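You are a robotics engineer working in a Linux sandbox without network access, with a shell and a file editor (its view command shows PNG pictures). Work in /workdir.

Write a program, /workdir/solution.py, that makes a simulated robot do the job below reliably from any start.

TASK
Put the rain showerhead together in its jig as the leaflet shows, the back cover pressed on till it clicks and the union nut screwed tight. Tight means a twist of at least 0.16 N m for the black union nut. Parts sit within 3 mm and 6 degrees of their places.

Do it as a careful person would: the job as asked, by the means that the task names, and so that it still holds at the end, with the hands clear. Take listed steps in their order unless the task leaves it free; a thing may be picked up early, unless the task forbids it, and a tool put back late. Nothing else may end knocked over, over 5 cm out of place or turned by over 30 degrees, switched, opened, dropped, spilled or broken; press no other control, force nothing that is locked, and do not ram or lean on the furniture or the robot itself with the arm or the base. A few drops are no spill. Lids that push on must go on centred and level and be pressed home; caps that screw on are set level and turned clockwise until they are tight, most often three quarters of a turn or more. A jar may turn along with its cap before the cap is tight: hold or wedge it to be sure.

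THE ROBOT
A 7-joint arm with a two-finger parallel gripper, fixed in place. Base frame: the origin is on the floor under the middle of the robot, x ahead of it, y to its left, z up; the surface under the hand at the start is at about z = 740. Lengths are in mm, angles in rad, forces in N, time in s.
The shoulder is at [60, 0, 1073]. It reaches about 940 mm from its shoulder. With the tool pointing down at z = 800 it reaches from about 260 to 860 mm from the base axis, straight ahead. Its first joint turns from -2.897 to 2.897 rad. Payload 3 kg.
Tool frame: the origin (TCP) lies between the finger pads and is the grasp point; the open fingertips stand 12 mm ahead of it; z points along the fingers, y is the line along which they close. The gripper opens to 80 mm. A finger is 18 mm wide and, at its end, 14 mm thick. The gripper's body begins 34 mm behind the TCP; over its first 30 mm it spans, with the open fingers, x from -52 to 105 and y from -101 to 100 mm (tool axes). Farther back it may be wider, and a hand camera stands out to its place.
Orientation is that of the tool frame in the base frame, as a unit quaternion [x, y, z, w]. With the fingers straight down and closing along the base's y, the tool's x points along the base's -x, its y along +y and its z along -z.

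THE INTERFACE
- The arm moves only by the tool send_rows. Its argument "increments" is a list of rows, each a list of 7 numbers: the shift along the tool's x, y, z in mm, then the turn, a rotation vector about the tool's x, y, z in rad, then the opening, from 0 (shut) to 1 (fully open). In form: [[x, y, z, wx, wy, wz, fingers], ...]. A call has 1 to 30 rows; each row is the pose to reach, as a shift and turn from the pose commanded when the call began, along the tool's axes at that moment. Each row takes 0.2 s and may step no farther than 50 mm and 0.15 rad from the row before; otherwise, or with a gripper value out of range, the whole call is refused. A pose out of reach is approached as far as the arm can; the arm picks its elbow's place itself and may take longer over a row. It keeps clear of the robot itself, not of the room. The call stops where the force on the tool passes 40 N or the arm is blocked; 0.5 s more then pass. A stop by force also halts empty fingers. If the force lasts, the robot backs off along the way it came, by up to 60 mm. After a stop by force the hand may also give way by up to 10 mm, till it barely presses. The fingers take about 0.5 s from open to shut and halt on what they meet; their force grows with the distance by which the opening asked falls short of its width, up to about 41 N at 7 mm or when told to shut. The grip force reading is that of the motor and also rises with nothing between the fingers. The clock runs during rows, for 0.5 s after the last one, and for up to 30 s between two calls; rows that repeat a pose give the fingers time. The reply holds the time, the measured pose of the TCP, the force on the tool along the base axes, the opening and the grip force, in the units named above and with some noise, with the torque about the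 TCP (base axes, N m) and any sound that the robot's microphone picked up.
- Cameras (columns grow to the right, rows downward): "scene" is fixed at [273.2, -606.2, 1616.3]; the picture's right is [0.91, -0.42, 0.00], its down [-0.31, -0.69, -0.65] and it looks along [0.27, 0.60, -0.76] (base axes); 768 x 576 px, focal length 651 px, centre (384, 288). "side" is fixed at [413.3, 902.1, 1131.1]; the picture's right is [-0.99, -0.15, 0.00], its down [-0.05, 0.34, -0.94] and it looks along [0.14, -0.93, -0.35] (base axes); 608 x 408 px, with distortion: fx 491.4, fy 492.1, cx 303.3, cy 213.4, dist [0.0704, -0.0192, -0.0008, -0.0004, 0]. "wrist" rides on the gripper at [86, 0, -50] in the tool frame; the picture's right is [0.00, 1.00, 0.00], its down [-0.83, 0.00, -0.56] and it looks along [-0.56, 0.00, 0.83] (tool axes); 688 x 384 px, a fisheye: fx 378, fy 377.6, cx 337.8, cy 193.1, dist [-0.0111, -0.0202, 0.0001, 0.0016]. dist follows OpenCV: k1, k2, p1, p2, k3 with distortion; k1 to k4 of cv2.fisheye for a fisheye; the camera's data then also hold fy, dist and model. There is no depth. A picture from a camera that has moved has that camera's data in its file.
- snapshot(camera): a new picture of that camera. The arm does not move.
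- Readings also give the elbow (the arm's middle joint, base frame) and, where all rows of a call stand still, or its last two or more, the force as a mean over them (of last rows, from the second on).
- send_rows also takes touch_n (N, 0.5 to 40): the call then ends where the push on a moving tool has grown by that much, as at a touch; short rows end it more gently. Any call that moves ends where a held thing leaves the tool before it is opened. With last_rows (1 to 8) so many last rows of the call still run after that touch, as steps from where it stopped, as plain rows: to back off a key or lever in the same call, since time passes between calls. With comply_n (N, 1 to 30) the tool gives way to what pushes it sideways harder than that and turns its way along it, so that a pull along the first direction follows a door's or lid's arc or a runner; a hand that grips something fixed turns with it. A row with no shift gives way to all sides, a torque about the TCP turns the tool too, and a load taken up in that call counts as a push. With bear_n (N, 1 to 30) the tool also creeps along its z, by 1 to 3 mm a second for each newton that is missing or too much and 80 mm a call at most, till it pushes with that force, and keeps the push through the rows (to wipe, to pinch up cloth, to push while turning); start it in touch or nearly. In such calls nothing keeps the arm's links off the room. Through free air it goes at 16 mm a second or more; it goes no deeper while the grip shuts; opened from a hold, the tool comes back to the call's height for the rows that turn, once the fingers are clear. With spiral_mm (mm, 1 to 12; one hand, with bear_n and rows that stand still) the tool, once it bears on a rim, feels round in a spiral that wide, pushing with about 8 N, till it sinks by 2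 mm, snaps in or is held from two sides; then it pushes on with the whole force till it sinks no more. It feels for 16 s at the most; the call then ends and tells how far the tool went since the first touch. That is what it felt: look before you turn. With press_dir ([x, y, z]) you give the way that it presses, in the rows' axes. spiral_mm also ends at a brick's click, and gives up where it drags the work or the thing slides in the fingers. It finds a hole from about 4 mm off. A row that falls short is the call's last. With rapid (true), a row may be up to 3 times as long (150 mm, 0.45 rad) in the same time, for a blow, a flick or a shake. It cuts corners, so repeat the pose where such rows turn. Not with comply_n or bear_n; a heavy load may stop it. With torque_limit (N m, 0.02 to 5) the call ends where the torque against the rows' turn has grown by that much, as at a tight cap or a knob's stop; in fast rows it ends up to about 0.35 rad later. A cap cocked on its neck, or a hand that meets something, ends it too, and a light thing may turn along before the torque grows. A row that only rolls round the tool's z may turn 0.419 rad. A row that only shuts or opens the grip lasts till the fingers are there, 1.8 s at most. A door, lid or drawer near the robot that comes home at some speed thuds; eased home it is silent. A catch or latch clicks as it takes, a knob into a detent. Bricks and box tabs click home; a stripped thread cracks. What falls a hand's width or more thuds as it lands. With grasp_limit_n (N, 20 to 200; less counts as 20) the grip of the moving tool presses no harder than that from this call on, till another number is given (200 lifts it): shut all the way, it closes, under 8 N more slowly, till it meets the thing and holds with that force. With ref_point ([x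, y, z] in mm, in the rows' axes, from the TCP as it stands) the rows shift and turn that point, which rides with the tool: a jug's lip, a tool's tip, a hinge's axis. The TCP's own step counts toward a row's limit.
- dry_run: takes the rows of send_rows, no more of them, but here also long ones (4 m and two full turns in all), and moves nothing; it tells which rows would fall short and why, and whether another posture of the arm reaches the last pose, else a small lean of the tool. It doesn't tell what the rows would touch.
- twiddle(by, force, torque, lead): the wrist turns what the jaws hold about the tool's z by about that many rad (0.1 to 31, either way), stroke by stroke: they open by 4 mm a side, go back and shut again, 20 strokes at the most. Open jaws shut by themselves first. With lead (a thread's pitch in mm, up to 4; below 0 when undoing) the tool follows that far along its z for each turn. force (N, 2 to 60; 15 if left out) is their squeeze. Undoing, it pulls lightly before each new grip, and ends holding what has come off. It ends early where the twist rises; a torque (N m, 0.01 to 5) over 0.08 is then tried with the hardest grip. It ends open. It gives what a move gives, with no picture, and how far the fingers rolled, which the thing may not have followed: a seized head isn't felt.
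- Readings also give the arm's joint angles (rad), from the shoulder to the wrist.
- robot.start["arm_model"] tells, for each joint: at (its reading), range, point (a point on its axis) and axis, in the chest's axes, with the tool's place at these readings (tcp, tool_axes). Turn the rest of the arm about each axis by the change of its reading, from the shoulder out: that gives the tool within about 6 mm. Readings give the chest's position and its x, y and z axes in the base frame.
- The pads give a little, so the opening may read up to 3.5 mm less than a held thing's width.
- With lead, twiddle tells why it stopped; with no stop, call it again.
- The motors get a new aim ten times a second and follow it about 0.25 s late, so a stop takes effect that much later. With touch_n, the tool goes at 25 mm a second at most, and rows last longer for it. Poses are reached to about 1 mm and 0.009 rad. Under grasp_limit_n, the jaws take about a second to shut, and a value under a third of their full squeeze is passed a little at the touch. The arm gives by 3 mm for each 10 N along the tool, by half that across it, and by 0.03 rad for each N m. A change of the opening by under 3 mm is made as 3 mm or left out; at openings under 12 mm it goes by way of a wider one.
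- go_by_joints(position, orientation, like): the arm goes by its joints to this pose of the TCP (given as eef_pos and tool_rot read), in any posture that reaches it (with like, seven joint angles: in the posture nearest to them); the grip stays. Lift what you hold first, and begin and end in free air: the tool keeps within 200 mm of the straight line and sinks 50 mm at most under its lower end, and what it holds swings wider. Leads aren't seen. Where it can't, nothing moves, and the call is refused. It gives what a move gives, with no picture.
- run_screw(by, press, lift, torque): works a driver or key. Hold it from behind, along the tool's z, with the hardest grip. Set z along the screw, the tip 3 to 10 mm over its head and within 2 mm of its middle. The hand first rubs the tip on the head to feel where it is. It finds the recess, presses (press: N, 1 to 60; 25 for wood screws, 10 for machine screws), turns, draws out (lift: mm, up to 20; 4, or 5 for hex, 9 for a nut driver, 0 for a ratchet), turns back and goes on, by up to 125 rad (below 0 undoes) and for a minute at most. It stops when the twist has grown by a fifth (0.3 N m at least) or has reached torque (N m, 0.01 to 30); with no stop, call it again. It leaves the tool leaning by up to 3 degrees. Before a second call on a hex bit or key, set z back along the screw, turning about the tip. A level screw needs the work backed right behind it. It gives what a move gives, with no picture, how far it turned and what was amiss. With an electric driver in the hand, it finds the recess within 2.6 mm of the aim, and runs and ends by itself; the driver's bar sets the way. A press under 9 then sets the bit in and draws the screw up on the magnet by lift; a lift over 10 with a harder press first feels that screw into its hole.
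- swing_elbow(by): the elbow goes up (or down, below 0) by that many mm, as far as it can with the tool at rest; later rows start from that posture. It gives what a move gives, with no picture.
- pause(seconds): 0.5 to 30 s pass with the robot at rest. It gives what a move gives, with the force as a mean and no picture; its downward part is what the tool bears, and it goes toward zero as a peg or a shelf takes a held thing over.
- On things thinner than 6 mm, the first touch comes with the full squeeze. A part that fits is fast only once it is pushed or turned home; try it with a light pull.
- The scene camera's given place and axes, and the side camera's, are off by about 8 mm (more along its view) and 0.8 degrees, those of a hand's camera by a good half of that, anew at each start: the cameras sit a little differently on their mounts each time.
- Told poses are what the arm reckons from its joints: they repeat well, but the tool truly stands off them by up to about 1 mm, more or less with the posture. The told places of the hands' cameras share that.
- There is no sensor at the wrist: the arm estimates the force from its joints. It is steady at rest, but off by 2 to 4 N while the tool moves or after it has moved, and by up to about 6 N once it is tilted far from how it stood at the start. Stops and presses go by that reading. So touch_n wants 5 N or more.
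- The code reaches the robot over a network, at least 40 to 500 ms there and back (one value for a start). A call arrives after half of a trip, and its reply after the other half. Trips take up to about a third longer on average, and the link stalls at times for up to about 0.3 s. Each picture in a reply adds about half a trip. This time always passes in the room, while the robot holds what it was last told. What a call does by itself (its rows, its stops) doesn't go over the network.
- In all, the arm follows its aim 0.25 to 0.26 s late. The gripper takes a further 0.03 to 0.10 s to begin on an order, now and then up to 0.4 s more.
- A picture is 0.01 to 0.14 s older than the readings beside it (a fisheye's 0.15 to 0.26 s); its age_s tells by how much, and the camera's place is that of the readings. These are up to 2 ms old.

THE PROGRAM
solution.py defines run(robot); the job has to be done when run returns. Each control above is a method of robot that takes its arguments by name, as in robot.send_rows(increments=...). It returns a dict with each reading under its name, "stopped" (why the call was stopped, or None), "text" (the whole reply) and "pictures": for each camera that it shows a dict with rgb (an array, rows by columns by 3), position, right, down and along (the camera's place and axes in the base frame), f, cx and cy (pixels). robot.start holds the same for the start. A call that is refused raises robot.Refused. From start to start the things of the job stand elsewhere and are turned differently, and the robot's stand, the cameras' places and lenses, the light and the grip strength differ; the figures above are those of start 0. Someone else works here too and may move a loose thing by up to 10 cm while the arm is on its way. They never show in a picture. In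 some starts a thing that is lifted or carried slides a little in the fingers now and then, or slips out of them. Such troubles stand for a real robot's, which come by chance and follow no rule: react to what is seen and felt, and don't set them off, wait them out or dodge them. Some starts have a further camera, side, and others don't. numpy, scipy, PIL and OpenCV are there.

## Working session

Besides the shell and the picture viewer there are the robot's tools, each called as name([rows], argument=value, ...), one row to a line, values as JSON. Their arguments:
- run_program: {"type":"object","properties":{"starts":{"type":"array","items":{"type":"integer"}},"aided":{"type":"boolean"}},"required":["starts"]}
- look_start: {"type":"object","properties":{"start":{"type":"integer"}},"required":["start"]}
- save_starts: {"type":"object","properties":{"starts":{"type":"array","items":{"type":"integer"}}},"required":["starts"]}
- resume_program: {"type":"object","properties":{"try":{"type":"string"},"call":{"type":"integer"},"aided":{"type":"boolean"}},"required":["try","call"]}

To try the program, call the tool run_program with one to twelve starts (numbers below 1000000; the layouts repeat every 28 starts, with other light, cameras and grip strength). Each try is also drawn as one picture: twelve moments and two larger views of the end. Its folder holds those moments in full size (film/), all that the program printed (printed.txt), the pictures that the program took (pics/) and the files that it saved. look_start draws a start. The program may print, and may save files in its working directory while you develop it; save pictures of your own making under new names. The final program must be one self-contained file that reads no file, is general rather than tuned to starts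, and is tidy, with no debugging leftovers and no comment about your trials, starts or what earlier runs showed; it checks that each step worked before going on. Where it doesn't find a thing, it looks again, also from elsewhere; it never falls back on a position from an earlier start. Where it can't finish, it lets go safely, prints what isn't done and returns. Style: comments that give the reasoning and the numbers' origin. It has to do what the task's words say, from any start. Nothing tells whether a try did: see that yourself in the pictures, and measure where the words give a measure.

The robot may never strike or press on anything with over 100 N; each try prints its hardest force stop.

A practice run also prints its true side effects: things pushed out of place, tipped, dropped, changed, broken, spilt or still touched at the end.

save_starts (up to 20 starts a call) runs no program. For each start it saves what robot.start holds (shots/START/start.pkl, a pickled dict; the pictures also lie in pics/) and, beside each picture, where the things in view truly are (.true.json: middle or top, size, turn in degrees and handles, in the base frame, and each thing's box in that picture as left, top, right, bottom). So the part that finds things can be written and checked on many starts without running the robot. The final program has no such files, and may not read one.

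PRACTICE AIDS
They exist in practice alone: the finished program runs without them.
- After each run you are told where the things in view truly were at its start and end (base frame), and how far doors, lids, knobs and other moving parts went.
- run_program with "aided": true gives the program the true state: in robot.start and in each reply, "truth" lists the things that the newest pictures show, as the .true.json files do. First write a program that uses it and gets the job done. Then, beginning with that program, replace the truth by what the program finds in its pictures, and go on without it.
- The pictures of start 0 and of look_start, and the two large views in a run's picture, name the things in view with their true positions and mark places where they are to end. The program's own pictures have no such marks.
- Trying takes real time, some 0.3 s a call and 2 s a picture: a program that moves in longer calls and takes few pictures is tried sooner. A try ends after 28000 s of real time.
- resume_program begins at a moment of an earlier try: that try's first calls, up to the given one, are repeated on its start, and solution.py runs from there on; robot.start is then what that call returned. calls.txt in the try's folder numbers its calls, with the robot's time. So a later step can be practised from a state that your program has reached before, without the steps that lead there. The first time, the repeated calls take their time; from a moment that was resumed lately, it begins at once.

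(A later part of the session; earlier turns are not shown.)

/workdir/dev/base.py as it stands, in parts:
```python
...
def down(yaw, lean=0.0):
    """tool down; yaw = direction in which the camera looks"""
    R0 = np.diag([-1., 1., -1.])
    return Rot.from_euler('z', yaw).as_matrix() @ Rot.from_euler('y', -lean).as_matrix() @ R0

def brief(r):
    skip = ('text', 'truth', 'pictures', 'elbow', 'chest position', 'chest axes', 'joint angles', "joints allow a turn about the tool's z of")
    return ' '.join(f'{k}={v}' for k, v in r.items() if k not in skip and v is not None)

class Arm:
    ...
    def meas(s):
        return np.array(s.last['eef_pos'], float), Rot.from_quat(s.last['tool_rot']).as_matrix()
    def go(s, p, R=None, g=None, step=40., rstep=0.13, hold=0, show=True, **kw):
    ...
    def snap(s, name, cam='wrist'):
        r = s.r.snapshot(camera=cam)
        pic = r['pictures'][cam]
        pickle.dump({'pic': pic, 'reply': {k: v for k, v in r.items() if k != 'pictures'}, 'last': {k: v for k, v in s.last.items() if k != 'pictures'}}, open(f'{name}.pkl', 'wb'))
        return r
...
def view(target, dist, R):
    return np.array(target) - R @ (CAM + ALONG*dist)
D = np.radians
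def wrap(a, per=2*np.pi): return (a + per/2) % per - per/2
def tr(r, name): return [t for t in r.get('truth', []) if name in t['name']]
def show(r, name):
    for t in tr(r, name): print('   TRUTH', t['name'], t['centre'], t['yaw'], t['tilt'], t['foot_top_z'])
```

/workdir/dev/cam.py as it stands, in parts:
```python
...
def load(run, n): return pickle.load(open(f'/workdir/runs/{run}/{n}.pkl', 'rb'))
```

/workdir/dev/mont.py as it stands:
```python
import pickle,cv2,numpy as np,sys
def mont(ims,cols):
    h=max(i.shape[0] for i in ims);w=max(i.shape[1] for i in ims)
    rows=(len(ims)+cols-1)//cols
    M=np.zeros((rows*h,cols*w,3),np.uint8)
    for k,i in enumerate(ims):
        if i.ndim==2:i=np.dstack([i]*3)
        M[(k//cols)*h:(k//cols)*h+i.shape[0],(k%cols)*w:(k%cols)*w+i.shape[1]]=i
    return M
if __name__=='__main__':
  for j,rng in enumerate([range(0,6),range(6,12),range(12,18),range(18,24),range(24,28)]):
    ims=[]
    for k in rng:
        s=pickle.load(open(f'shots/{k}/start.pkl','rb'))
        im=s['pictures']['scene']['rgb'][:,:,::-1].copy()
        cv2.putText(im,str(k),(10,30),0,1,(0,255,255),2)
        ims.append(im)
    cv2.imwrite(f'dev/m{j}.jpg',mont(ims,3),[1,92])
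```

```bash
cd /workdir; cat > dev/log.sh <<'E'
sed -e 's/tool_rot=\[[^]]*\] //; s/moment=\[[^]]*\] //; s/stops so far=[0-9]*, the hardest at [0-9]* N//; s/; the commanded pose now lies.*as far along as the tool got/;/; s/grip_width/w/; s/grip_force/gf/; s/ft_force/F/; s/eef_pos=//; s/mean force=\[[^]]*\] //; s/time=//' $1
E
bash dev/log.sh runs/005_start8/printed.txt | grep -v "TRUTH" | cut -c1-330 | sed -n '6,34p'
```

```text
GO [ 690.7 -102.4  904.2] -> 18.3 [690.9, -102.3, 904.5] F=[-3.0, -1.2, -0.7] w=80.1 gf=0.1
GO [449. 217. 860.] -> 22.7 [448.7, 217.1, 859.9] F=[-0.7, -0.5, 0.0] w=27.9 gf=0.0
GO [449. 217. 818.] -> 24.1 [449.2, 217.1, 818.1] F=[-1.1, -0.2, -0.2] w=27.9 gf=0.0
GO [449. 217. 766.] -> 25.1 [449.4, 217.4, 766.9] F=[-1.9, 0.8, -0.3] w=27.9 gf=0.1
GO [449. 217. 758.] -> 26.1 [449.3, 216.9, 758.4] F=[-1.6, 1.5, -0.6] w=27.9 gf=0.0
GO [449. 217. 758.] -> 27.4 [449.3, 216.8, 758.4] F=[-1.6, 1.5, -0.6] w=0.0 gf=28.7
GO [449. 217. 860.] -> 28.9 [449.3, 217.1, 860.2] F=[-0.5, -0.9, -1.8] w=0.0 gf=28.3
GO [706. -94. 860.] -> 31.9 [706.8, -94.5, 860.8] F=[-1.6, 0.9, -1.1] w=0.0 gf=28.5
GO [706. -94. 788.] -> 33.2 [706.0, -94.3, 788.3] F=[0.3, 0.7, 0.3] w=0.0 gf=29.0
GO [706. -94. 769.] -> 35.9 [707.0, -94.5, 769.1] F=[-0.8, -0.9, 0.3] w=0.0 gf=28.4
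GO [706. -94. 769.] -> 37.1 [706.9, -94.5, 769.0] F=[-0.7, -0.8, 0.4] w=0.0 gf=29.3
GO [706. -94. 769.] -> stopped=stopped in row 1: the force on the tool passed its limit at 40 N (the readings are from after the stop); the commanded pose is now the measured one 38.1 [705.8, -94.2, 771.0] F=[-1.1, -0.4, 2.5] w=5.9 gf=0.1  stopped in row 1=the force on the tool passed its limit at 40 N (the readings are from aft
GO [706. -94. 860.] -> 39.5 [706.3, -94.2, 859.6] F=[-0.8, 1.2, -0.5] w=19.8 gf=0.0 
GO [706. -94. 860.] -> 40.3 [706.3, -94.1, 859.4] F=[-0.8, 1.2, -0.5] w=19.8 gf=0.1 
GO [443. -77. 860.] -> 42.5 [442.8, -77.3, 859.7] F=[-1.1, -0.4, -1.1] w=27.9 gf=0.1 
GO [443. -77. 818.] -> 43.8 [443.2, -77.7, 818.0] F=[0.2, -0.1, 0.9] w=27.9 gf=0.0 
GO [443. -77. 766.] -> 44.9 [443.3, -77.3, 765.8] F=[-1.6, 0.0, -0.6] w=27.9 gf=0.1 
GO [443. -77. 758.] -> 46.0 [443.6, -76.9, 758.2] F=[-3.5, -0.1, 2.4] w=27.9 gf=0.5 
GO [443. -77. 758.] -> 47.4 [443.6, -77.0, 758.3] F=[-1.9, 0.8, 1.2] w=8.8 gf=37.8 
GO [443. -77. 860.] -> 48.9 [443.1, -77.0, 859.9] F=[-2.1, -1.0, -1.9] w=8.8 gf=37.2 
GO [667. -94. 860.] -> 50.7 [668.0, -93.9, 859.5] F=[-2.4, 0.0, -0.5] w=8.8 gf=36.7 
GO [667. -94. 788.] -> stopped=stopped in row 4: the force on the tool passed its limit at 40 N (the readings are from after the stop); the commanded pose is now the measured one 51.9 [668.3, -94.5, 793.2] F=[-1.3, 0.1, 1.1] w=8.8 gf=36.9  stopped in row 4=the force on the tool passed its limit at 40 N (the readings are from aft
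GO [667. -94. 769.] -> stopped=stopped in row 4: the force on the tool changed by as much as was asked;
GO [668.6 -94.5 792.7] -> 54.5 [668.6, -94.5, 792.7] F=[-1.0, 0.8, -0.9] w=8.8 gf=36.9 
GO [668.6 -94.5 792.7] -> 55.6 [667.6, -94.7, 792.7] F=[-0.4, 0.9, 0.2] w=19.8 gf=0.1 
GO [667. -94. 860.] -> 56.8 [666.8, -94.0, 860.6] F=[-1.1, 0.6, 0.9] w=19.8 gf=0.0 
GO [667. -94. 860.] -> 57.6 [666.8, -93.8, 860.3] F=[-1.1, 0.7, 0.9] w=19.8 gf=0.0 
GO [602. 135. 860.] -> 59.4 [602.0, 135.2, 860.5] F=[-1.0, 0.0, -0.4] w=27.7 gf=0.0 
GO [602. 135. 818.] -> 60.8 [601.4, 135.0, 818.2] F=[-1.1, 1.6, -1.1] w=27.7 gf=0.0 
```

View /workdir/runs/005_start8/film.png

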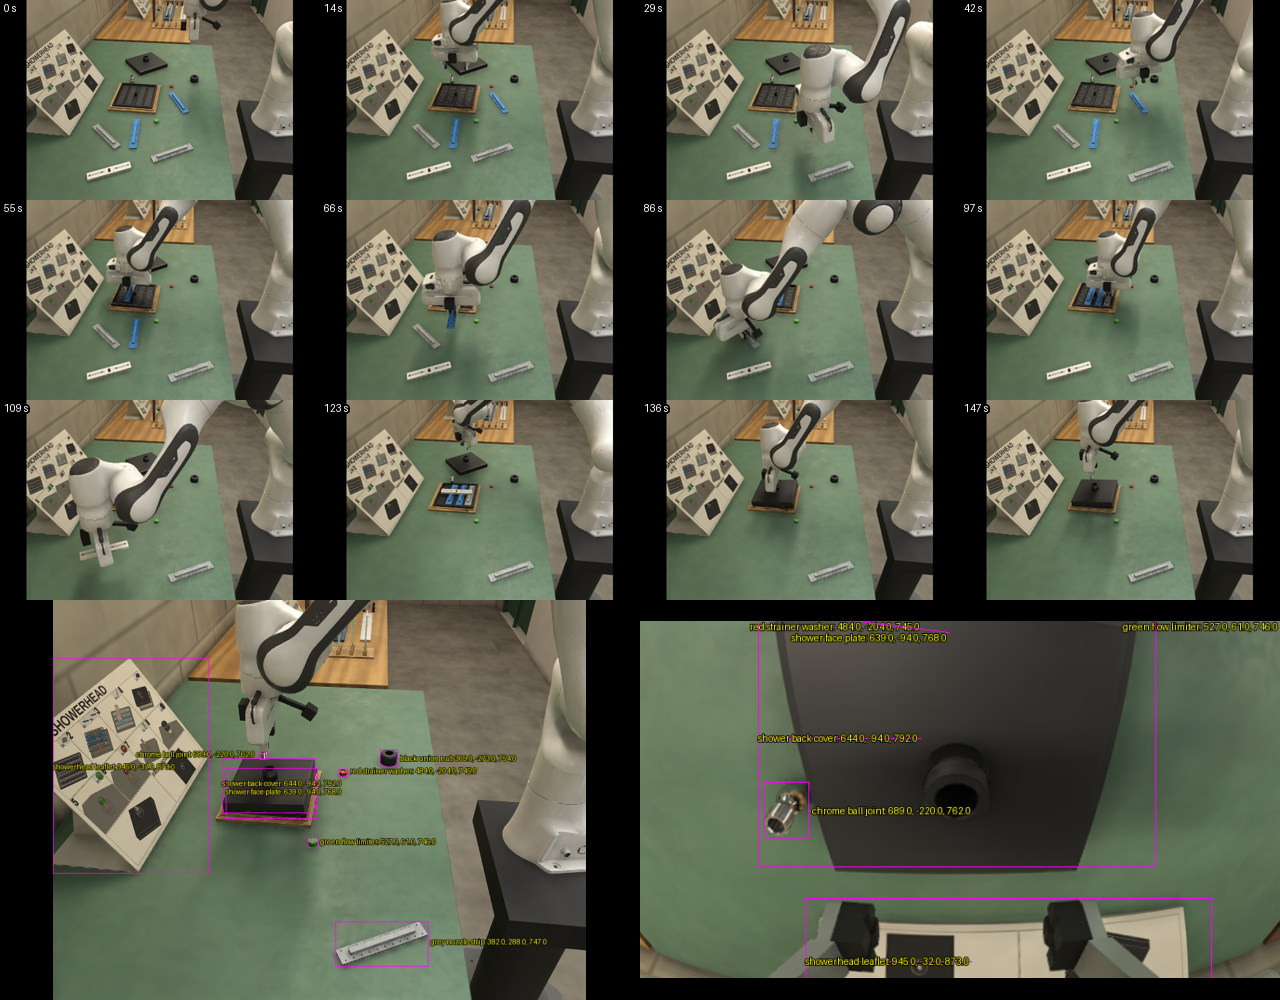

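```bash
cd /workdir; python3 - <<'E'
s=open('dev/base.py').read()
s=s.replace("""skip = ('text',""","""skip = ('stops so far', 'text',""").replace("if k not in skip and v is not None","if k not in skip and v is not None and not k.startswith('stopped in')")
s+='''
def pick(a, t, yawf, z, op, name, **kw):
    for i in range(3):
        c = t['centre']; R = down(yawf(t))
        if a.p[2] < 859: a.go([*a.p[:2], 870])
        a.go([*c[:2], 870], R, g=op/80, hold=2); r = a.snap(name+'_over')
        t2 = min(tr(r, t['name']), key=lambda u: np.hypot(*(np.array(u['centre'])-c)[:2]))
        if t2['centre'] == c: break
        t = t2; print('MOVED', t)
    a.go([*c[:2], z+45], hold=2); a.snap(name+'_near')
    a.go([*c[:2], z+8]); a.go([*c[:2], z], step=4, touch_n=8)
    a.go(a.p, g=0, hold=2, **kw); a.snap(name+'_grip')
    a.go([*c[:2], 870], hold=1); show(a.snap(name+'_up'), t['name'])
    assert a.last['grip_width'] > 3
def place(a, xy, yaw, z, op, name, tn, up=16, over=3):
    a.go([*xy, 870], down(yaw)); a.go([*xy, z+up], hold=2); show(a.snap(name+'_hover'), tn)
    a.go([*xy, z-over], step=2, touch_n=7); a.go(a.p, hold=2); show(a.snap(name+'_in'), tn)
    a.go(a.p, g=op/80, hold=1); a.go([*xy, 880], hold=1); r = a.snap(name+'_done'); show(r, tn); show(r, 'face')
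'''
open('dev/base.py','w').write(s)
E
cat dev/base.py > solution.py; cat >> solution.py <<'E'
def run(robot):
    a = Arm(robot); S = robot.start
    J = np.array(tr(S, 'face')[0]['centre'][:2])
    k = 0
    for yaw, lean, dist in [(0,0,220),(0,-30,260),(-90,0,220),(90,0,220),(170,0,240)]:
        R = down(D(yaw), D(lean))
        a.go(view([*J,755], dist, R), R, hold=2); a.snap(f'cal_{k:02d}'); k += 1
    g, b = tr(S, 'grey'), tr(S, 'blue')
    for i, (t, off) in enumerate([(g[0], 63), (b[0], 24), (b[1], -24), (g[1], -63)]):
        pick(a, t, lambda t: wrap(D(t['yaw']) - D(40), np.pi) + D(40), 758.5, 28, f'strip{i}')
        place(a, J + [off, 0], D(90), 772.5, 13, f'strip{i}', t['name'])
    pick(a, tr(S, 'white')[0], lambda t: wrap(D(t['yaw'] + 90), np.pi), 754.5, 50, 'white')
    place(a, J, 0, 783.5, 36, 'white', 'white')
    pick(a, tr(S, 'back cover')[0], lambda t: wrap(D(t['yaw']), np.pi/2), 782, 60, 'cover')
    a.go([*J, 860], down(0)); a.go([*J, 825], hold=2); show(a.snap('cover_hover'), 'cover')
    a.go([*J, 795], step=2, touch_n=7); a.go(a.p, hold=2); show(a.snap('cover_in'), 'cover')
    for i in range(6):
        a.go(a.p - [0, 0, 3], step=1, hold=2); show(a.snap(f'cover_p{i}'), 'cover')
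        if a.last['ft_force'][2] > 30 or a.last['stopped']: break
    a.go(a.meas()[0], hold=1)
    a.go(a.p, g=.7, hold=1); a.go([*J, 900], hold=1); show(a.snap('cover_done'), 'cover')
E
```

```text
(no output)
```

run_program(starts=[8], aided=true)

```text
start 8: the program ran to its end; ended at 152 s after 137 calls; force stops 0; side effects: none; picture: runs/006_start8/film.png
truly, at the start (base frame, mm): grey nozzle strip middle [449.0, 217.0, 747.0], turned -151.0 degrees; blue nozzle strip middle [443.0, -77.0, 747.0], turned 118.0 degrees; blue nozzle strip middle [602.0, 135.0, 747.0], turned -85.0 degrees; grey nozzle strip middle [711.0, 163.0, 747.0], turned 140.0 degrees; white water spreader middle [652.0, 317.0, 745.0], turned 116.0 degrees; green flow limiter middle [527.0, 61.0, 746.0], turned 75.0 degrees; red strainer washer middle [484.0, -204.0, 745.0], turned -58.0 degrees; chrome ball joint middle [689.0, -220.0, 762.0], turned -83.0 degrees; shower back cover middle [648.0, -420.0, 766.0], turned 130.0 degrees; black union nut middle [369.0, -273.0, 754.0], turned -176.0 degrees; shower face plate middle [643.0, -94.0, 764.0], turned -90.0 degrees
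truly, at the end (base frame, mm): grey nozzle strip middle [706.0, -93.0, 761.0], turned -90.0 degrees; blue nozzle strip middle [667.0, -93.0, 761.0], turned 90.0 degrees; blue nozzle strip middle [619.0, -94.0, 761.0], turned -90.0 degrees; grey nozzle strip middle [580.0, -93.0, 761.0], turned -90.0 degrees; white water spreader middle [643.0, -93.0, 774.0], turned 90.0 degrees; green flow limiter middle [527.0, 61.0, 746.0], turned 75.0 degrees; red strainer washer middle [484.0, -204.0, 745.0], turned -58.0 degrees; chrome ball joint middle [689.0, -220.0, 762.0], turned -83.0 degrees; shower back cover middle [644.0, -93.0, 788.0], turned 90.0 degrees; black union nut middle [369.0, -273.0, 754.0], turned -176.0 degrees; shower face plate middle [643.0, -94.0, 764.0], turned -90.0 degrees; showerhead leaflet middle [945.0, -32.0, 873.0], turned -91.0 degrees
 [643.0, -93.0, 789.0] 90.0 0 [762.0, 816.0]
GO [642.9 -93.6 803. ] -> time=138.7 eef_pos=[643.0, -93.7, 805.9] tool_rot=[-0.003, 1.0, -0.004, -0.001] ft_force=[-3.4, -1.3, 4.6] mean force=[-3.41, -1.35, 4.55] moment=[-0.05, -0.24, 0.14] grip_width=33.7 grip_force=37.1
   TRUTH shower back cover [643.0, -93.0, 789.0] 90.0 0 [762.0, 815.0]
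GO [642.9 -93.6 800. ] -> time=140.6 eef_pos=[643.1, -93.7, 805.7] tool_rot=[-0.003, 1.0, -0.004, 0.0] ft_force=[-3.2, -2.1, 10.2] mean force=[-3.23, -2.06, 10.2] moment=[-0.03, -0.15, 0.22] grip_width=33.7 grip_force=37.1
   TRUTH shower back cover [643.0, -93.0, 789.0] 90.0 0 [762.0, 815.0]
GO [642.9 -93.6 797. ] -> time=142.4 eef_pos=[643.2, -93.7, 805.7] tool_rot=[-0.003, 1.0, -0.004, 0.001] ft_force=[-5.7, -1.9, 16.5] mean force=[-5.75, -1.78, 16.43] moment=[-0.02, -0.14, 0.22] grip_width=33.7 grip_force=37.0
   TRUTH shower back cover [643.0, -93.0, 789.0] 90.0 0 [762.0, 815.0]
GO [642.9 -93.6 794. ] -> time=144.3 eef_pos=[643.4, -93.6, 805.7] tool_rot=[-0.003, 1.0, -0.004, 0.002] ft_force=[-8.6, -1.4, 22.7] mean force=[-8.63, -1.37, 22.78] moment=[-0.04, -0.14, 0.26] grip_width=33.7 grip_force=36.8
   TRUTH shower back cover [643.0, -93.0, 789.0] 90.0 0 [762.0, 815.0]
GO [642.9 -93.6 791. ] -> time=146.2 eef_pos=[644.2, -93.7, 804.9] tool_rot=[-0.002, 1.0, -0.005, 0.004] ft_force=[-8.6, -1.1, 27.8] mean force=[-8.7, -1.0, 27.72] moment=[-0.04, -0.13, 0.22] grip_width=33.7 grip_force=37.4 heard=snap
   TRUTH shower back cover [644.0, -93.0, 788.0] 90.0 0 [761.0, 815.0]
GO [642.9 -93.6 788. ] -> time=148.0 eef_pos=[644.6, -93.5, 803.4] tool_rot=[-0.001, 1.0, -0.005, 0.004] ft_force=[-7.4, -0.4, 30.0] mean force=[-7.47, -0.46, 30.0] moment=[-0.05, -0.02, 0.11] grip_width=33.7 grip_force=37.1
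   TRUTH shower back cover [644.0, -93.0, 788.0] 90.0 0 [761.0, 815.0]
GO [644.6 -93.5 803.4] -> time=149.1 eef_pos=[644.3, -93.5, 803.4] tool_rot=[0.0, 1.0, -0.005, 0.002] ft_force=[0.7, -2.2, -0.4] moment=[-0.07, -0.22, 0.08] grip_width=33.7 grip_force=36.8
GO [644.6 -93.5 803.4] -> time=150.2 eef_pos=[644.2, -92.7, 803.3] tool_rot=[0.0, 1.0, -0.005, 0.002] ft_force=[-0.8, -0.5, 0.0] mean force=[-0.46, -0.84, -0.22] moment=[-0.01, -0.16, 0.03] grip_width=55.7 grip_force=0.0
GO [643. -94. 900.] -> time=151.6 eef_pos=[642.1, -93.3, 900.2] tool_rot=[-0.001, 1.0, -0.004, 0.002] ft_force=[-0.9, -1.5, -1.3] moment=[0.02, -0.17, 0.02] grip_width=55.7 grip_force=0.0
   TRUTH shower back cover [644.0, -93.0, 788.0] 90.0 0 [761.0, 815.0]
```

```bash
cd /workdir; bash dev/log.sh runs/006_start8/printed.txt | cut -c1-200 | grep -A4 -E "^GO \[(706|667|619|580)\. .* 769\.5\]|780\.5\]|795\. \]" | grep -v "^--" | cut -c1-170; python3 - <<'E'
import pickle,cv2,sys
sys.path.insert(0,'dev')
from mont import mont
def L(n): return (255*(pickle.load(open(f'runs/006_start8/{n}.pkl','rb'))['pic']['rgb'][:,:,::-1]/255.)**.8).astype('uint8')
cv2.imwrite('dev/b.png',mont([L(n) for n in 'strip0_near strip0_up strip0_hover strip1_hover strip3_done white_up white_hover white_done cover_near cover_up cover_hover cover_done'.split()],3))
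E
cat dev/base.py > solution.py; cat >> solution.py <<'E'
def run(robot):
    a = Arm(robot); S = robot.start
    a.go([643,-94,950]); T = a.snap('scene', 'scene')
    N = np.array([643.7, -93.2])
    for yaw, lean, dist in [(0,-30,150),(0,25,200),(90,25,220),(0,0,120)]:
        R = down(D(yaw), D(lean))
        a.go(view([*N,800], dist, R), R, hold=2); a.snap(f'neck_{yaw}_{lean}')
    pick(a, tr(T, 'green')[0], lambda t: 0, 758, 40, 'green', grasp_limit_n=20)
    place(a, N, 0, 828, 26, 'green', 'green', up=12, over=2)
    pick(a, tr(T, 'red')[0], lambda t: 0, 756.5, 40, 'red')
    place(a, N, 0, 828, 26, 'red', 'red', up=12, over=2)
    pick(a, tr(T, 'chrome')[0], lambda t: 0, 780, 40, 'ball')
    place(a, N, 0, 848, 30, 'ball', 'chrome', up=18, over=6)
    pick(a, tr(T, 'nut')[0], lambda t: 0, 760, 70, 'nut')
    a.go([*a.p[:2], 900]); a.go([*N, 900]); a.go([*N, 878], hold=2); show(a.snap('nut_hover'), '')
    a.go([*N, 815], step=2, touch_n=7); a.go(a.p, hold=2); show(a.snap('nut_in'), '')
E
wc -l runs/006_start8/calls.txt
```

```text
GO [706.  -94.  769.5] -> stopped=stopped in row 10: the force on the tool changed by as much as was asked; 35.8 [706.8, -93.8, 772.7] F=[-0.9, 0.4, 1.2] w=8.8 gf=37.0
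GO [706.8 -93.8 772.7] -> 37.0 [706.8, -93.8, 772.7] F=[-1.1, 0.2, 0.6] w=8.8 gf=36.9
   TRUTH grey nozzle strip [707.0, -94.0, 762.0] -90.0 0 [754.0, 769.0]
   TRUTH grey nozzle strip [711.0, 163.0, 747.0] 140.0 0 [740.0, 755.0]
GO [706.8 -93.8 772.7] -> 38.2 [705.9, -94.2, 773.5] F=[-4.8, -0.3, 2.2] w=12.1 gf=0.1
GO [667.  -94.  769.5] -> stopped=stopped in row 10: the force on the tool changed by as much as was asked; 54.6 [667.2, -94.6, 772.7] F=[-1.6, 0.7, 0.9] w=8.8 gf=37.5
GO [667.2 -94.6 772.7] -> 55.8 [667.2, -94.7, 772.7] F=[-1.5, 0.7, 0.5] w=8.8 gf=37.0
   TRUTH blue nozzle strip [668.0, -94.0, 762.0] 90.0 0 [754.0, 769.0]
   TRUTH blue nozzle strip [602.0, 135.0, 747.0] -85.0 0 [740.0, 755.0]
GO [667.2 -94.6 772.7] -> 56.8 [666.9, -94.4, 772.5] F=[-0.9, 2.0, -0.1] w=12.5 gf=0.1
GO [619.  -94.  769.5] -> stopped=stopped in row 9: the force on the tool changed by as much as was asked; 72.4 [618.4, -93.8, 774.7] F=[-2.0, 0.9, -0.2] w=8.8 gf=37.0
GO [618.4 -93.8 774.7] -> 73.6 [618.4, -93.8, 774.8] F=[-2.2, 1.2, -0.2] w=8.8 gf=37.1
   TRUTH blue nozzle strip [667.0, -94.0, 761.0] 90.0 0 [754.0, 769.0]
   TRUTH blue nozzle strip [619.0, -95.0, 764.0] -90.0 0 [756.0, 771.0]
GO [618.4 -93.8 774.7] -> 74.6 [618.4, -94.1, 775.2] F=[-2.6, 0.0, 1.8] w=12.5 gf=0.1
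GO [580.  -94.  769.5] -> stopped=stopped in row 10: the force on the tool changed by as much as was asked; 95.2 [580.5, -94.6, 776.6] F=[-1.8, -0.7, 1.3] w=8.8 gf=37.0
GO [580.5 -94.6 776.6] -> 96.3 [579.4, -93.6, 777.0] F=[-1.8, 0.3, 0.2] w=8.8 gf=36.6
   TRUTH grey nozzle strip [706.0, -94.0, 761.0] -90.0 0 [754.0, 769.0]
   TRUTH grey nozzle strip [580.0, -92.0, 765.0] -90.0 0 [757.0, 773.0]
GO [580.5 -94.6 776.6] -> 97.6 [579.3, -93.6, 777.2] F=[-0.8, 1.2, 1.2] w=12.8 gf=0.2
GO [643.  -94.  780.5] -> 115.8 [642.6, -93.9, 782.2] F=[-1.3, -1.3, 4.7] w=25.1 gf=36.9
GO [643.  -94.  780.5] -> 116.9 [642.7, -93.9, 782.1] F=[-1.1, -1.3, 4.7] w=25.1 gf=37.3
   TRUTH white water spreader [643.0, -93.0, 775.0] 90.0 0 [770.0, 781.0]
GO [643.  -94.  780.5] -> 118.4 [642.5, -93.9, 782.0] F=[-0.6, -0.7, 0.7] w=36.1 gf=0.1
GO [643. -94. 880.] -> 119.8 [642.6, -92.1, 879.6] F=[-0.8, 1.1, -0.4] w=36.1 gf=0.0
   TRUTH white water spreader [643.0, -93.0, 775.0] 90.0 1 [769.0, 781.0]
   TRUTH shower face plate [643.0, -94.0, 764.0] -90.0 0 [750.0, 779.0]
GO [ 648. -420.  870.] -> 122.8 [646.6, -418.9, 871.9] F=[-0.3, 1.4, -1.4] w=60.1 gf=0.1
137 runs/006_start8/calls.txt
```

resume_program(try="006_start8", call=136, aided=true)

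```text
start 8: the program ran to its end; ended at 240 s after 85 calls; force stops 0; side effects: rain nut is still touched; picture: runs/007_start8/film.png
truly, at the start (base frame, mm): grey nozzle strip middle [449.0, 217.0, 747.0], turned -151.0 degrees; blue nozzle strip middle [443.0, -77.0, 747.0], turned 118.0 degrees; blue nozzle strip middle [602.0, 135.0, 747.0], turned -85.0 degrees; grey nozzle strip middle [711.0, 163.0, 747.0], turned 140.0 degrees; white water spreader middle [652.0, 317.0, 745.0], turned 116.0 degrees; green flow limiter middle [527.0, 61.0, 746.0], turned 75.0 degrees; red strainer washer middle [484.0, -204.0, 745.0], turned -58.0 degrees; chrome ball joint middle [689.0, -220.0, 762.0], turned -83.0 degrees; shower back cover middle [648.0, -420.0, 766.0], turned 130.0 degrees; black union nut middle [369.0, -273.0, 754.0], turned -176.0 degrees; shower face plate middle [643.0, -94.0, 764.0], turned -90.0 degrees
truly, at the end (base frame, mm): grey nozzle strip middle [706.0, -93.0, 761.0], turned -90.0 degrees; blue nozzle strip middle [667.0, -93.0, 761.0], turned 90.0 degrees; blue nozzle strip middle [619.0, -94.0, 761.0], turned -90.0 degrees; grey nozzle strip middle [580.0, -93.0, 761.0], turned -90.0 degrees; white water spreader middle [643.0, -93.0, 774.0], turned 90.0 degrees; green flow limiter middle [643.0, -93.0, 792.0], turned 74.0 degrees; red strainer washer middle [643.0, -93.0, 803.0], turned -61.0 degrees; chrome ball joint middle [643.0, -93.0, 830.0], turned -82.0 degrees; shower back cover middle [643.0, -94.0, 788.0], turned 90.0 degrees; black union nut middle [645.0, -92.0, 840.0], turned -176.0 degrees; shower face plate middle [643.0, -94.0, 764.0], turned -90.0 degrees; showerhead leaflet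 middle [945.0, -32.0, 873.0], turned -91.0 degrees
 ] -> time=234.7 eef_pos=[643.3, -92.6, 878.4] tool_rot=[0.0, 1.0, 0.001, -0.001] ft_force=[0.6, -0.7, -1.4] mean force=[-0.25, -0.05, -0.71] moment=[0.01, -0.08, 0.02] grip_width=41.8 grip_force=18.8
   TRUTH grey nozzle strip [706.0, -93.0, 761.0] -90.0 0 [754.0, 769.0]
   TRUTH blue nozzle strip [667.0, -93.0, 761.0] 90.0 0 [754.0, 769.0]
   TRUTH blue nozzle strip [619.0, -94.0, 761.0] -90.0 0 [754.0, 769.0]
   TRUTH grey nozzle strip [580.0, -93.0, 761.0] -90.0 0 [754.0, 769.0]
   TRUTH white water spreader [643.0, -93.0, 774.0] 90.0 0 [769.0, 779.0]
   TRUTH green flow limiter [643.0, -93.0, 792.0] 74.0 0 [786.0, 798.0]
   TRUTH red strainer washer [643.0, -93.0, 803.0] -61.0 0 [798.0, 808.0]
   TRUTH chrome ball joint [643.0, -93.0, 830.0] -82.0 0 [808.0, 852.0]
   TRUTH shower back cover [643.0, -94.0, 788.0] 90.0 0 [761.0, 814.0]
   TRUTH black union nut [644.0, -92.0, 873.0] -176.0 0 [859.0, 887.0]
   TRUTH shower face plate [643.0, -94.0, 764.0] -90.0 0 [750.0, 779.0]
   TRUTH showerhead leaflet [945.0, -32.0, 873.0] -91.0 0 [740.0, 1005.0]
GO [643.7 -93.2 818.9] -> stopped=stopped in row 19: the force on the tool changed by as much as was asked; the commanded pose now lies on the row's line, as far along as the tool got time=239.1 eef_pos=[643.9, -92.9, 846.3] tool_rot=[0.0, 1.0, 0.001, -0.001] ft_force=[-1.2, 0.9, 0.2] moment=[-0.26, -0.18, 0.01] grip_width=41.8 grip_force=18.5
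GO [643.9 -92.9 846.3] -> time=240.3 eef_pos=[644.0, -92.9, 846.3] tool_rot=[0.0, 1.0, 0.001, -0.001] ft_force=[-1.2, 0.9, 0.0] mean force=[-1.21, 0.87, 0.08] moment=[-0.24, -0.14, 0.02] grip_width=41.8 grip_force=18.7
   TRUTH grey nozzle strip [706.0, -93.0, 761.0] -90.0 0 [754.0, 769.0]
   TRUTH blue nozzle strip [667.0, -93.0, 761.0] 90.0 0 [754.0, 769.0]
   TRUTH blue nozzle strip [619.0, -94.0, 761.0] -90.0 0 [754.0, 769.0]
   TRUTH grey nozzle strip [580.0, -93.0, 761.0] -90.0 0 [754.0, 769.0]
   TRUTH white water spreader [643.0, -93.0, 774.0] 90.0 0 [769.0, 779.0]
   TRUTH green flow limiter [643.0, -93.0, 792.0] 74.0 0 [786.0, 798.0]
   TRUTH red strainer washer [643.0, -93.0, 803.0] -61.0 0 [798.0, 808.0]
   TRUTH chrome ball joint [643.0, -93.0, 830.0] -82.0 0 [808.0, 852.0]
   TRUTH shower back cover [643.0, -94.0, 788.0] 90.0 0 [761.0, 814.0]
   TRUTH black union nut [645.0, -92.0, 840.0] -176.0 0 [826.0, 855.0]
   TRUTH shower face plate [643.0, -94.0, 764.0] -90.0 0 [750.0, 779.0]
   TRUTH showerhead leaflet [945.0, -32.0, 873.0] -91.0 0 [740.0, 1005.0]
```

View /workdir/dev/b.png

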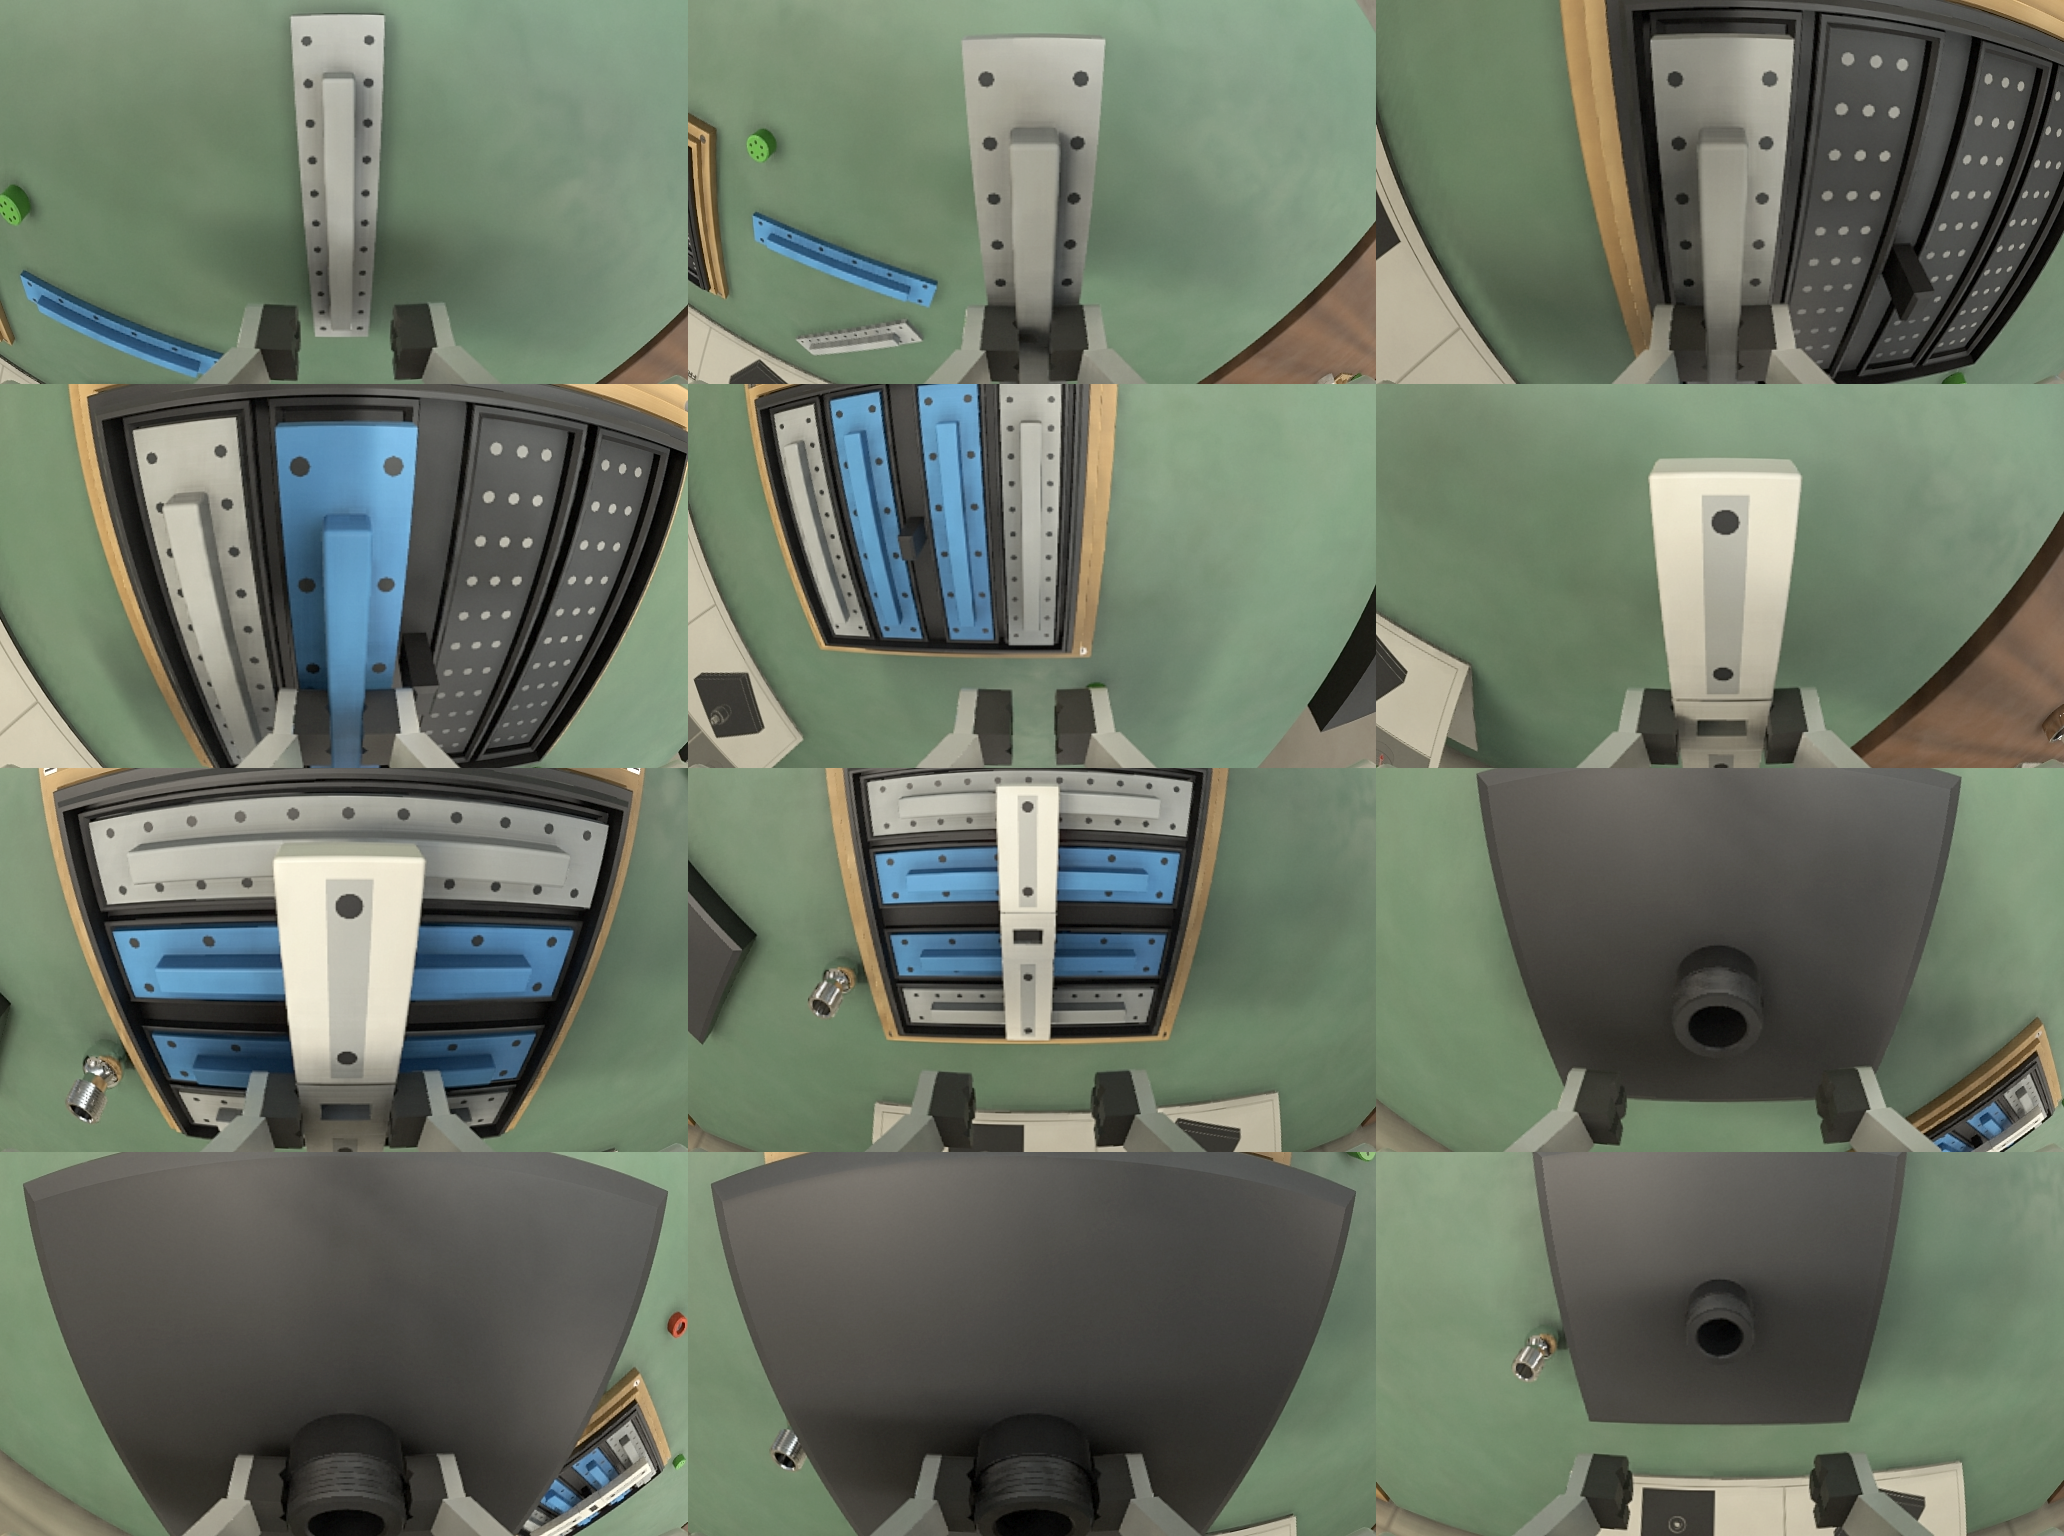

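```bash
cd /workdir; bash dev/log.sh runs/007_start8/printed.txt | cut -c1-200 | grep -A4 -E "^GO \[643.7 -93.2 (826|842)" | grep -v "^--" | cut -c1-170; tail -2 runs/007_start8/calls.txt
cat dev/base.py > solution.py; cat >> solution.py <<'E'
def run(robot):
    a = Arm(robot); S = robot.start; a.g = 0
    N = np.array([642.3, -93.8])
    a.go([*a.p[:2], 850]); a.go([*N, 850], hold=2); show(a.snap('nut_h2'), 'nut')
    a.go([*N, 805], step=2, touch_n=7); a.go(a.p, hold=2); r = a.snap('nut_in'); show(r, 'nut'); show(r, 'chrome')
    a.go(a.p, hold=5, bear_n=6); a.p, a.R = a.meas(); show(a.snap('nut_bear'), 'nut')
    for i in range(6):
        a.last = robot.twiddle(by=3.14, force=25, torque=0.25, lead=1.5); print('TW', brief(a.last)); r = a.snap(f'tw{i}'); show(r, 'nut'); show(r, 'face')
        if 'twist' in a.last['text']: break
    a.p, a.R = a.meas(); a.g = a.last['grip_width']/80
    a.go(a.p + [0, 0, 70]); show(a.snap('end'), '')
E
```

```text
GO [643.7 -93.2 826. ] -> 179.3 [643.9, -93.3, 826.5] F=[-1.0, 0.2, 0.3] w=18.3 gf=18.5
GO [643.7 -93.2 826. ] -> 180.5 [643.9, -93.4, 826.5] F=[-0.6, 0.3, 0.6] w=18.3 gf=18.0
   TRUTH green flow limiter [644.0, -93.0, 814.0] 75.0 0 [808.0, 820.0]
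GO [643.7 -93.2 826. ] -> 181.7 [643.7, -93.4, 826.0] F=[-0.7, -0.2, -0.2] w=26.4 gf=0.1
GO [643.7 -93.2 880. ] -> 182.9 [643.9, -93.6, 879.8] F=[0.3, 1.2, 0.8] w=26.4 gf=0.1
   TRUTH green flow limiter [643.0, -93.0, 792.0] 74.0 0 [786.0, 798.0]
   TRUTH shower face plate [643.0, -94.0, 764.0] -90.0 0 [750.0, 779.0]
GO [ 484. -204.  870.] -> 184.9 [483.6, -203.8, 870.3] F=[-0.4, 1.8, -1.9] w=40.3 gf=0.0
GO [643.7 -93.2 826. ] -> 197.2 [643.9, -93.5, 826.3] F=[-1.2, 0.3, 0.1] w=11.2 gf=18.0
GO [643.7 -93.2 826. ] -> 198.3 [643.9, -93.5, 826.3] F=[-1.3, 0.3, 0.0] w=11.2 gf=17.7
   TRUTH red strainer washer [644.0, -93.0, 814.0] -61.0 0 [809.0, 819.0]
GO [643.7 -93.2 826. ] -> 199.6 [643.9, -93.5, 826.3] F=[-1.3, 0.2, 0.1] w=26.4 gf=0.0
GO [643.7 -93.2 880. ] -> 200.7 [643.8, -93.1, 880.3] F=[-2.0, 0.2, -0.7] w=26.4 gf=0.2
   TRUTH red strainer washer [644.0, -93.0, 803.0] -61.0 0 [798.0, 808.0]
   TRUTH shower face plate [643.0, -94.0, 764.0] -90.0 0 [750.0, 779.0]
GO [ 689. -220.  870.] -> 202.6 [688.7, -220.6, 869.7] F=[-3.1, -0.3, -0.1] w=40.3 gf=0.1
GO [643.7 -93.2 842. ] -> stopped=stopped in row 11: the force on the tool changed by as much as was asked; 215.0 [643.7, -93.8, 847.2] F=[-1.2, 1.0, -0.3] w=18.9 gf=17.9
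GO [643.7 -93.8 847.2] -> 216.2 [643.7, -93.8, 847.2] F=[-0.8, 1.0, -0.5] w=18.9 gf=18.2
   TRUTH chrome ball joint [644.0, -93.0, 830.0] -82.0 1 [808.0, 852.0]
GO [643.7 -93.8 847.2] -> 217.9 [643.7, -93.8, 847.2] F=[-1.0, 0.9, -0.5] w=29.9 gf=0.0
GO [643.7 -93.2 880. ] -> 218.8 [643.7, -92.6, 880.4] F=[-0.7, 0.9, -0.5] w=29.9 gf=0.0
220 240.3 s send_rows
221 240.3 s snapshot
```

resume_program(try="007_start8", call=220, aided=true)

```text
start 8: the program ran to its end; ended at 361 s after 22 calls; force stops 0; side effects: none; picture: runs/008_start8/film.png
truly, at the start (base frame, mm): grey nozzle strip middle [449.0, 217.0, 747.0], turned -151.0 degrees; blue nozzle strip middle [443.0, -77.0, 747.0], turned 118.0 degrees; blue nozzle strip middle [602.0, 135.0, 747.0], turned -85.0 degrees; grey nozzle strip middle [711.0, 163.0, 747.0], turned 140.0 degrees; white water spreader middle [652.0, 317.0, 745.0], turned 116.0 degrees; green flow limiter middle [527.0, 61.0, 746.0], turned 75.0 degrees; red strainer washer middle [484.0, -204.0, 745.0], turned -58.0 degrees; chrome ball joint middle [689.0, -220.0, 762.0], turned -83.0 degrees; shower back cover middle [648.0, -420.0, 766.0], turned 130.0 degrees; black union nut middle [369.0, -273.0, 754.0], turned -176.0 degrees; shower face plate middle [643.0, -94.0, 764.0], turned -90.0 degrees
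truly, at the end (base frame, mm): green flow limiter middle [642.0, -94.0, 792.0], turned 74.0 degrees; red strainer washer middle [643.0, -94.0, 803.0], turned -61.0 degrees; chrome ball joint middle [643.0, -94.0, 830.0], turned -82.0 degrees; shower back cover middle [643.0, -94.0, 788.0], turned 90.0 degrees; black union nut middle [643.0, -94.0, 819.0], turned -176.0 degrees; shower face plate middle [643.0, -94.0, 764.0], turned -90.0 degrees; showerhead leaflet middle [945.0, -32.0, 873.0], turned -91.0 degrees
l_rot=[0.0, 1.0, 0.0, 0.004] ft_force=[-2.9, 1.2, -0.6] mean force=[-3.02, 1.16, -0.64] moment=[-0.09, -0.43, -0.04] grip_width=63.8 grip_force=0.0 fingers rolled=3.142 strokes=3
   TRUTH black union nut [643.0, -94.0, 823.0] -176.0 0 [809.0, 837.0]
   TRUTH shower face plate [643.0, -94.0, 764.0] -90.0 0 [750.0, 779.0]
TW time=303.6 eef_pos=[641.9, -95.0, 828.4] tool_rot=[0.003, 1.0, 0.002, 0.006] ft_force=[-1.6, -0.8, 0.1] mean force=[-1.66, -0.97, -0.18] moment=[-0.03, -0.31, 0.02] grip_width=63.6 grip_force=0.0 fingers rolled=3.142 strokes=3
   TRUTH black union nut [643.0, -94.0, 822.0] 4.0 0 [808.0, 836.0]
   TRUTH shower face plate [643.0, -94.0, 764.0] -90.0 0 [750.0, 779.0]
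TW time=322.2 eef_pos=[642.3, -95.2, 828.4] tool_rot=[0.007, 1.0, 0.002, 0.007] ft_force=[-1.0, 0.0, -1.0] mean force=[-1.03, -0.07, -0.92] moment=[-0.14, -0.21, 0.03] grip_width=63.6 grip_force=0.0 fingers rolled=3.142 strokes=3
   TRUTH black union nut [643.0, -94.0, 821.0] -176.0 0 [807.0, 835.0]
   TRUTH shower face plate [643.0, -94.0, 764.0] -90.0 0 [750.0, 779.0]
TW time=341.1 eef_pos=[641.9, -95.2, 828.0] tool_rot=[0.009, 1.0, -0.002, 0.011] ft_force=[-2.1, 0.0, -1.6] mean force=[-1.96, 0.47, -1.24] moment=[-0.07, -0.21, 0.07] grip_width=63.6 grip_force=0.0 fingers rolled=3.142 strokes=3
   TRUTH black union nut [643.0, -94.0, 820.0] 4.0 0 [806.0, 834.0]
   TRUTH shower face plate [643.0, -94.0, 764.0] -90.0 0 [750.0, 779.0]
TW time=359.8 eef_pos=[642.1, -94.7, 827.1] tool_rot=[0.01, 1.0, -0.005, 0.013] ft_force=[-1.2, 2.2, -0.4] mean force=[-1.51, 1.78, -0.39] moment=[-0.28, -0.2, 0.03] grip_width=63.6 grip_force=0.1 fingers rolled=3.142 strokes=3
   TRUTH black union nut [643.0, -94.0, 819.0] -176.0 0 [805.0, 833.0]
   TRUTH shower face plate [643.0, -94.0, 764.0] -90.0 0 [750.0, 779.0]
GO [642.1 -94.7 897.1] -> time=360.8 eef_pos=[641.1, -94.3, 897.1] tool_rot=[0.01, 1.0, -0.005, 0.013] ft_force=[-1.9, 0.3, 0.0] moment=[-0.12, -0.19, 0.03] grip_width=63.6 grip_force=0.1
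   TRUTH green flow limiter [642.0, -94.0, 792.0] 74.0 0 [786.0, 798.0]
   TRUTH red strainer washer [643.0, -94.0, 803.0] -61.0 0 [798.0, 808.0]
   TRUTH chrome ball joint [643.0, -94.0, 830.0] -82.0 0 [808.0, 852.0]
   TRUTH shower back cover [643.0, -94.0, 788.0] 90.0 0 [761.0, 814.0]
   TRUTH black union nut [643.0, -94.0, 819.0] -176.0 0 [805.0, 833.0]
   TRUTH shower face plate [643.0, -94.0, 764.0] -90.0 0 [750.0, 779.0]
   TRUTH showerhead leaflet [945.0, -32.0, 873.0] -91.0 0 [740.0, 1005.0]
```

```bash
cd /workdir; bash dev/log.sh runs/008_start8/printed.txt | cut -c1-250 | head -14;  python3 - <<'E'
import pickle,cv2,sys
sys.path.insert(0,'dev')
from mont import mont
def L(n,r='007'): return (255*(pickle.load(open(f'runs/{r}_start8/{n}.pkl','rb'))['pic']['rgb'][:,:,::-1]/255.)**.7).astype('uint8')
cv2.imwrite('dev/b.png',mont([L(n)[:,150:540] for n in 'green_near green_up green_hover green_done red_hover red_done ball_near ball_up ball_hover ball_done nut_near nut_up nut_hover'.split()]+[L(n,'008')[:,150:540] for n in 'nut_in end'.split()],5))
E
```

```text
GO [644.1 -93.  850. ] -> 241.0 [644.1, -92.6, 850.5] F=[0.5, 0.8, 0.3] w=41.8 gf=18.4
GO [642.3 -93.8 850. ] -> 242.2 [642.3, -93.2, 850.6] F=[-0.6, 1.7, 0.7] w=41.8 gf=18.6
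   TRUTH black union nut [643.0, -93.0, 845.0] -176.0 0 [831.0, 859.0]
GO [642.3 -93.8 805. ] -> stopped=stopped in row 12: the force on the tool changed by as much as was asked; 245.2 [642.0, -94.1, 830.3] F=[-1.5, 0.4, -0.5] w=41.8 gf=18.8
GO [642.  -94.1 830.3] -> 246.4 [642.0, -94.1, 830.3] F=[-1.3, 0.4, -0.8] w=41.8 gf=18.5
   TRUTH black union nut [643.0, -94.0, 825.0] -176.0 0 [811.0, 839.0]
   TRUTH chrome ball joint [643.0, -93.0, 830.0] -82.0 0 [808.0, 852.0]
GO [642.  -94.1 830.3] -> 248.3 [642.0, -94.1, 830.3] F=[-3.8, 0.8, 5.6] w=41.8 gf=18.5
   TRUTH black union nut [643.0, -94.0, 825.0] -176.0 0 [811.0, 839.0]
TW 266.0 [642.6, -94.5, 829.5] F=[-2.7, 1.0, 0.1] w=63.8 gf=0.0 fingers rolled=3.142 strokes=3
   TRUTH black union nut [643.0, -94.0, 824.0] 4.0 0 [810.0, 838.0]
   TRUTH shower face plate [643.0, -94.0, 764.0] -90.0 0 [750.0, 779.0]
TW 284.6 [642.1, -94.6, 828.9] F=[-2.9, 1.2, -0.6] w=63.8 gf=0.0 fingers rolled=3.142 strokes=3
   TRUTH black union nut [643.0, -94.0, 823.0] -176.0 0 [809.0, 837.0]
```

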